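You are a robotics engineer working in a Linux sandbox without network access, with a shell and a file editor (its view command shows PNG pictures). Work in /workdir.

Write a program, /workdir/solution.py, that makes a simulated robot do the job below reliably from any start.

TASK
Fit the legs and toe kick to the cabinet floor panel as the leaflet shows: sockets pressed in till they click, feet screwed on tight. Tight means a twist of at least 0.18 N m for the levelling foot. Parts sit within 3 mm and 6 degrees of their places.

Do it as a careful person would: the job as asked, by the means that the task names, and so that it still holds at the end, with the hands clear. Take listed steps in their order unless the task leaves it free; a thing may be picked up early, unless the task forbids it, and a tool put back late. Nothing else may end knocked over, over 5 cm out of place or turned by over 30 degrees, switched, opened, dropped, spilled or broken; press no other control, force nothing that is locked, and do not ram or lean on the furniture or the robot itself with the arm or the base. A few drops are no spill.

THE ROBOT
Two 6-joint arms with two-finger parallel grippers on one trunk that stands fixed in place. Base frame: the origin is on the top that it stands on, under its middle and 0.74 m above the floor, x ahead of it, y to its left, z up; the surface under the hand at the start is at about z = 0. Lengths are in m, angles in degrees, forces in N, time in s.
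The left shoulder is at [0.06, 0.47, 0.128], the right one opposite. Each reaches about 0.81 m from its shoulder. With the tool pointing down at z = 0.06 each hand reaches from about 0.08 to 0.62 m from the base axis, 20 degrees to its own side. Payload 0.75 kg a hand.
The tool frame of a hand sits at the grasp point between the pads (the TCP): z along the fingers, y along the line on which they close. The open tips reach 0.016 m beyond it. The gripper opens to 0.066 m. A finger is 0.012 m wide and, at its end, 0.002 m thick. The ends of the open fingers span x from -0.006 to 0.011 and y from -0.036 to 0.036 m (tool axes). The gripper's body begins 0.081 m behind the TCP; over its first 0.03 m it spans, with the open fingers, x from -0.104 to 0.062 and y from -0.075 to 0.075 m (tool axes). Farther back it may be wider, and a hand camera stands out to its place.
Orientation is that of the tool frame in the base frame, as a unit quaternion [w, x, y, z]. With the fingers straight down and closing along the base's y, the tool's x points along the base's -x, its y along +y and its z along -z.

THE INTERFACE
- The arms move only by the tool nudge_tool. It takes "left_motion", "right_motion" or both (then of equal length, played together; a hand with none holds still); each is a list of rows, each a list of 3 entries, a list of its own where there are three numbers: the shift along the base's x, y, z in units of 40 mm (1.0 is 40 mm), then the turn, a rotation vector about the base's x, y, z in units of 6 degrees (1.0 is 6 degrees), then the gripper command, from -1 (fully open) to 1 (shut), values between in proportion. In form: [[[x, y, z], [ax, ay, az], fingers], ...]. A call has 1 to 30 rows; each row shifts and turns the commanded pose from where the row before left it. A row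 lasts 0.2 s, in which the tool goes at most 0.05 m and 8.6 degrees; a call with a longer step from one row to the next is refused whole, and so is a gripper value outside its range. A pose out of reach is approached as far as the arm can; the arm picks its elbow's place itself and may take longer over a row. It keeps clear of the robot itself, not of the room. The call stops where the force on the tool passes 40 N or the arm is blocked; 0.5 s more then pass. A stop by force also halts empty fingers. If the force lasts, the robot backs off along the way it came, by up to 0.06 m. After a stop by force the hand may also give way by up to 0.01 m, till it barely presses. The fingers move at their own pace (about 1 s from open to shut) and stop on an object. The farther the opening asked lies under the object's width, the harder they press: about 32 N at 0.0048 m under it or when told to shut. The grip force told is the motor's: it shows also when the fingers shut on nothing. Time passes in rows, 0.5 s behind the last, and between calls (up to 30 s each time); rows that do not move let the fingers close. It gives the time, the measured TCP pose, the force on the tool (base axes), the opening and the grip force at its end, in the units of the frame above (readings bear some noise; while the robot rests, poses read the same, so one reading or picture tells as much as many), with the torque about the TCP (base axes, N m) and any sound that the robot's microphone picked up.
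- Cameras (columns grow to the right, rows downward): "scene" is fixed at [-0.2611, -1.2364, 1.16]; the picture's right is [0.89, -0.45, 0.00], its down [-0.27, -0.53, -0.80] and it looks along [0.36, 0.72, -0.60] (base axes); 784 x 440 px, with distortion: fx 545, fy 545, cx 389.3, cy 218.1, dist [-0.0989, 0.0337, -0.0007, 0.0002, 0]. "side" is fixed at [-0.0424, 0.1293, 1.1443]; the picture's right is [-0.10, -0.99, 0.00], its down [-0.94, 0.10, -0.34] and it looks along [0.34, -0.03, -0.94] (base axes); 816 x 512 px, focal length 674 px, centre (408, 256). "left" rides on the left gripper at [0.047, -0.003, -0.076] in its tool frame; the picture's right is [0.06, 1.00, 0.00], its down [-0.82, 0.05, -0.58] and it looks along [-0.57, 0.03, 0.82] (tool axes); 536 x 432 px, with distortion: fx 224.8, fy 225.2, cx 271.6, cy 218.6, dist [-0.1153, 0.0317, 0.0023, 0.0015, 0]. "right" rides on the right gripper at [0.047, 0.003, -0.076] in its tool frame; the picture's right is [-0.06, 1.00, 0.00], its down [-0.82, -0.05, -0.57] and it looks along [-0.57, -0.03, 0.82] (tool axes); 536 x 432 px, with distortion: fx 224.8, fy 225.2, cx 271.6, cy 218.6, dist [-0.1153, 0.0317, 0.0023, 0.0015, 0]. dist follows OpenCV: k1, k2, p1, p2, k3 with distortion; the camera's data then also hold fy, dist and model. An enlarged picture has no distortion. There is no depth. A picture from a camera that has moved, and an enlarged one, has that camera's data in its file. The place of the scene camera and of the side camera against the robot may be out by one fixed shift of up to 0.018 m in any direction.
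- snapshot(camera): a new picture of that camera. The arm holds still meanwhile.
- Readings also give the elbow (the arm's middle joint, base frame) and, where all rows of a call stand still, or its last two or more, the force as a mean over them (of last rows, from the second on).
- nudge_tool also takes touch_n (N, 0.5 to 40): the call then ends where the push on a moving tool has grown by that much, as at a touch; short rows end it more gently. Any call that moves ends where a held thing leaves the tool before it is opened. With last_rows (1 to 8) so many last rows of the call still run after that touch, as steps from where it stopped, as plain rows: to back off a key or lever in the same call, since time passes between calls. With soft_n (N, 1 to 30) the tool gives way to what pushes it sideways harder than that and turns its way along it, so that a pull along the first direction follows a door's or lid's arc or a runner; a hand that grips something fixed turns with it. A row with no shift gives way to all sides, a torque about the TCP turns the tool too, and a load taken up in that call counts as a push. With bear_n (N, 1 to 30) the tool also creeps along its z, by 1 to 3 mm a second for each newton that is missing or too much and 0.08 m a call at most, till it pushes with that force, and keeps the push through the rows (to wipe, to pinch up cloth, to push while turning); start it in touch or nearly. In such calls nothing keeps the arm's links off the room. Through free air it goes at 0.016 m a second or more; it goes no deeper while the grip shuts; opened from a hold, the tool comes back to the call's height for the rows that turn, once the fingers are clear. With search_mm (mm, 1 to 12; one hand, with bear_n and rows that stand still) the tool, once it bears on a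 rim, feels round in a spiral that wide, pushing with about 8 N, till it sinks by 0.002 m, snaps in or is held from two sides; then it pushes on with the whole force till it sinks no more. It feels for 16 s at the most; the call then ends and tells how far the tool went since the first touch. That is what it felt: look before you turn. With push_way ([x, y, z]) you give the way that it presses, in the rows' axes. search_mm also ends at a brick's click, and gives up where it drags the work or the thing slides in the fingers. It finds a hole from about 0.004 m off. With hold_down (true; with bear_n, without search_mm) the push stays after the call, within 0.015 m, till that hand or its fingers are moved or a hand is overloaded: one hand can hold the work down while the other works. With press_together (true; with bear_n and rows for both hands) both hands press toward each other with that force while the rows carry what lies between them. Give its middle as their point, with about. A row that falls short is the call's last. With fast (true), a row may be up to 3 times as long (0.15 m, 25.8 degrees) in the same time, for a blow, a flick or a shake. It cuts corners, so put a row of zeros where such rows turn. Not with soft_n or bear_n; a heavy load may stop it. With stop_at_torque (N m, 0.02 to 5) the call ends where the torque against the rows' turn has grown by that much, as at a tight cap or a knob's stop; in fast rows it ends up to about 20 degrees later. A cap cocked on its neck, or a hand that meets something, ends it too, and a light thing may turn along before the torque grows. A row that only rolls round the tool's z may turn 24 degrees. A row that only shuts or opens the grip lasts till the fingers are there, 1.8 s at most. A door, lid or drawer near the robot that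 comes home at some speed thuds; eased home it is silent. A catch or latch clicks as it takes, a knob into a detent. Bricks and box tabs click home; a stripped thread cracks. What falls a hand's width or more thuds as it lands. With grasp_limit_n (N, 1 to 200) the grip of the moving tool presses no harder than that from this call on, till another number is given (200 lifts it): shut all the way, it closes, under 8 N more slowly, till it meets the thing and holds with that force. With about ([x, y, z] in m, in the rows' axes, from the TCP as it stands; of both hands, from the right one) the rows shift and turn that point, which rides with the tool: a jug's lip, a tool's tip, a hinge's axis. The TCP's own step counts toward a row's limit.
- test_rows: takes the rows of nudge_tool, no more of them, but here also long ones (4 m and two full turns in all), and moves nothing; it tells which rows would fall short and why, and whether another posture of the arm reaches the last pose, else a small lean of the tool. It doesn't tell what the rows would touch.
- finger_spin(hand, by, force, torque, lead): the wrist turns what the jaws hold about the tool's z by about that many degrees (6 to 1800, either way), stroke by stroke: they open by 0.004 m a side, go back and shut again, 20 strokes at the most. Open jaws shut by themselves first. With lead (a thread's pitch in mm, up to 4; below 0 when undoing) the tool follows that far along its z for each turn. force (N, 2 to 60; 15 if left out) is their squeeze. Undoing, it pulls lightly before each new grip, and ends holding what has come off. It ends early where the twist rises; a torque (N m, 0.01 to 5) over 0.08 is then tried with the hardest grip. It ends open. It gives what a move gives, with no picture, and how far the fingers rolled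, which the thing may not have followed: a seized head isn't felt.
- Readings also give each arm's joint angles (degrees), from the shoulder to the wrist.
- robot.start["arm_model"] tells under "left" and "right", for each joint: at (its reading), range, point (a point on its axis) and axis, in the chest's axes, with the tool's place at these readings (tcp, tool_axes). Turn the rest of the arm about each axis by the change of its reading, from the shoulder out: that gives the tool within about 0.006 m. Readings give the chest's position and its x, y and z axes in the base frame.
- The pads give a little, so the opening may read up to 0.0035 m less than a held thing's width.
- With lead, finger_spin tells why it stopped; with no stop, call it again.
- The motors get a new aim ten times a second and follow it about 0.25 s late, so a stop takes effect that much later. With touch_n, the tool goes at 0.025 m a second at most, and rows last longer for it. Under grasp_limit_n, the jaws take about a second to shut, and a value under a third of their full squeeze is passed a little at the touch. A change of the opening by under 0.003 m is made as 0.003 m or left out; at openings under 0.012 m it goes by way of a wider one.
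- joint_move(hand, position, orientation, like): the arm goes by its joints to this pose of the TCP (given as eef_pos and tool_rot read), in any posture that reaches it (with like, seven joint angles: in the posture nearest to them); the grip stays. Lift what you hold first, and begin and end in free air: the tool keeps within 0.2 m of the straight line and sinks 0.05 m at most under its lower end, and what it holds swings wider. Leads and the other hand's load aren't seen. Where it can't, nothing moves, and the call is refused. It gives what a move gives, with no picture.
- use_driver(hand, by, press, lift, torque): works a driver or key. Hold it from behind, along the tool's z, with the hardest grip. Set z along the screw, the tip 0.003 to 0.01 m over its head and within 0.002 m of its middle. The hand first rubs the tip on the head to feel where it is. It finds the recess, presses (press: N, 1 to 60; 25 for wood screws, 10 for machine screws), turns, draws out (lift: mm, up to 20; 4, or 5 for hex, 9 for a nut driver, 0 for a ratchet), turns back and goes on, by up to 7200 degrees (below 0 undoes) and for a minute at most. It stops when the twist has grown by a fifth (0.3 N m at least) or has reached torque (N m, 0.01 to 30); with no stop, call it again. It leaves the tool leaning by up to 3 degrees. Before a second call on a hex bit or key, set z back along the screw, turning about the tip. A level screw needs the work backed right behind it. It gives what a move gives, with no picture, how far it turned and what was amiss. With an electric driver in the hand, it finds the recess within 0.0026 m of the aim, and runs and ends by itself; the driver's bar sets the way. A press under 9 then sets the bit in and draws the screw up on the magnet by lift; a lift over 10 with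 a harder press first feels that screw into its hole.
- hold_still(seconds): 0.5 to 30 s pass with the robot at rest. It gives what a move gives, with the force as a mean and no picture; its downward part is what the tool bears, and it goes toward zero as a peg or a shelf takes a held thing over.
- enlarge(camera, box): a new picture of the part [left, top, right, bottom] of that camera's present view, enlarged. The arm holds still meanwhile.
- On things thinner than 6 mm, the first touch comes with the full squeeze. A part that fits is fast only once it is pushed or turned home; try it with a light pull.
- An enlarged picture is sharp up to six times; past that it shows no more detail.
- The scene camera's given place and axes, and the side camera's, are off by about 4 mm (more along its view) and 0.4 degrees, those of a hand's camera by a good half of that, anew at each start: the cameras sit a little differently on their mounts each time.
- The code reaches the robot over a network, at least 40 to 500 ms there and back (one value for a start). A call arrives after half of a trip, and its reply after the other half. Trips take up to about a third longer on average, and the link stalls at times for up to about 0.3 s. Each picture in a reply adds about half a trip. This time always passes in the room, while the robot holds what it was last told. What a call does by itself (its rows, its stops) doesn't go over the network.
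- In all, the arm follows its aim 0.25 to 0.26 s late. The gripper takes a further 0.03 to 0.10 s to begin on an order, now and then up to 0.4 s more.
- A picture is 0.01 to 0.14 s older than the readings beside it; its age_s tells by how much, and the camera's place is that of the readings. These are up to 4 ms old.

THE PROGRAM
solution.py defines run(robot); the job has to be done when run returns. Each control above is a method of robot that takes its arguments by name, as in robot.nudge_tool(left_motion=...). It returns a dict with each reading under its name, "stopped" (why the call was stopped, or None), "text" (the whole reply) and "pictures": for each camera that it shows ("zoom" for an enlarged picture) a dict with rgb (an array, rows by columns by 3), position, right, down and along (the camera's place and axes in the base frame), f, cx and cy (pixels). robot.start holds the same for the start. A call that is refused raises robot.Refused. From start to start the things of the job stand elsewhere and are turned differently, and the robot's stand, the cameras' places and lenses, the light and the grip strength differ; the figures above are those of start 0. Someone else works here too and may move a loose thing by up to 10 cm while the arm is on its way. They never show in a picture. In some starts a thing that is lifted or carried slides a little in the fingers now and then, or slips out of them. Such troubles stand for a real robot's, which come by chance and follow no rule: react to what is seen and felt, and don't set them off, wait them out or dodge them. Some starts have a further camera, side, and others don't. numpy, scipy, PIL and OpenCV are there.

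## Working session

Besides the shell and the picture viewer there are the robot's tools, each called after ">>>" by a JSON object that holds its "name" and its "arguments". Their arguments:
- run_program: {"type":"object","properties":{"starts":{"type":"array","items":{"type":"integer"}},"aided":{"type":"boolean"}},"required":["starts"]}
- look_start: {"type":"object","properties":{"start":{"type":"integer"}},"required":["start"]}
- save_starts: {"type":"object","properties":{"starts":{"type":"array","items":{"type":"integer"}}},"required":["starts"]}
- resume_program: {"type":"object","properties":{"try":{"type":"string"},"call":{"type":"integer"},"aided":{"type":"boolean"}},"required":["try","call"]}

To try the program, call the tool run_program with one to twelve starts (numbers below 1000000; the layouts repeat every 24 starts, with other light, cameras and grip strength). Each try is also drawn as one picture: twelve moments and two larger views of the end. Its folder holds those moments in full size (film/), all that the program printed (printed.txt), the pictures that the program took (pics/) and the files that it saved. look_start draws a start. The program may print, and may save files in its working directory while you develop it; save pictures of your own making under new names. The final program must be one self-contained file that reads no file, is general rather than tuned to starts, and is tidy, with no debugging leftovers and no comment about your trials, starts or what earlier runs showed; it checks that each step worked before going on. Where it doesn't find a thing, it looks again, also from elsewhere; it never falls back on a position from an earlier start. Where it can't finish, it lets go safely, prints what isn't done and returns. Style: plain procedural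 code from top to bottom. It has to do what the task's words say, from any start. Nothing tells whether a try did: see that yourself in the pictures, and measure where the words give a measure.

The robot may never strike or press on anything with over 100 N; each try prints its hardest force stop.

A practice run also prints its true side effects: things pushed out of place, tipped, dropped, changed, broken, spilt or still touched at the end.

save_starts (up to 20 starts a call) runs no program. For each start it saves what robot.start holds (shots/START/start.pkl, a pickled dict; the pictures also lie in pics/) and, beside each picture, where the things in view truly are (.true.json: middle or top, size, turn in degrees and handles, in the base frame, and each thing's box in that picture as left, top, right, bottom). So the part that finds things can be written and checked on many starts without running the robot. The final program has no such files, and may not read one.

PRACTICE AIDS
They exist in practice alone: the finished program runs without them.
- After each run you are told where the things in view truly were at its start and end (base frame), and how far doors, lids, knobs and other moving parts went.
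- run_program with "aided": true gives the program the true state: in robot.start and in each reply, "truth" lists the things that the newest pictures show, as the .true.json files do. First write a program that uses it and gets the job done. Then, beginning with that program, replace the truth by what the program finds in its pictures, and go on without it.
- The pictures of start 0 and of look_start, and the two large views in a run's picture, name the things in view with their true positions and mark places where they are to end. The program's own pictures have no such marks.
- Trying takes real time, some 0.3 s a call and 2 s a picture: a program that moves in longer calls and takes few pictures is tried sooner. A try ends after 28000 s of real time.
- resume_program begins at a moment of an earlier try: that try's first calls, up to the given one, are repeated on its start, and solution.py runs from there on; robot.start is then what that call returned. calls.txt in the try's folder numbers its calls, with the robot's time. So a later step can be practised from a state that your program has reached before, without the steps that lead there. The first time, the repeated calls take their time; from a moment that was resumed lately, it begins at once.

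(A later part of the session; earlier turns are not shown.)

```bash
cd /workdir && cmp solution.py final_048.py && cmp solution.py runs/054_start24023/solution.py && cmp solution.py runs/049_start1009/solution.py && echo "solution.py is the version of the last 24 tries" && python -c "import ast;ast.parse(open('solution.py').read())" && grep -nE "open\(|pickle|truth|#dbg|imwrite" solution.py; wc -l solution.py; cat runs/049_start6011/printed.txt
```

```text
solution.py is the version of the last 24 tries
1748 solution.py
Not done: 1 of 1 of the part 'board'.
Not done: 4 of 4 of the part 'foot'.
```

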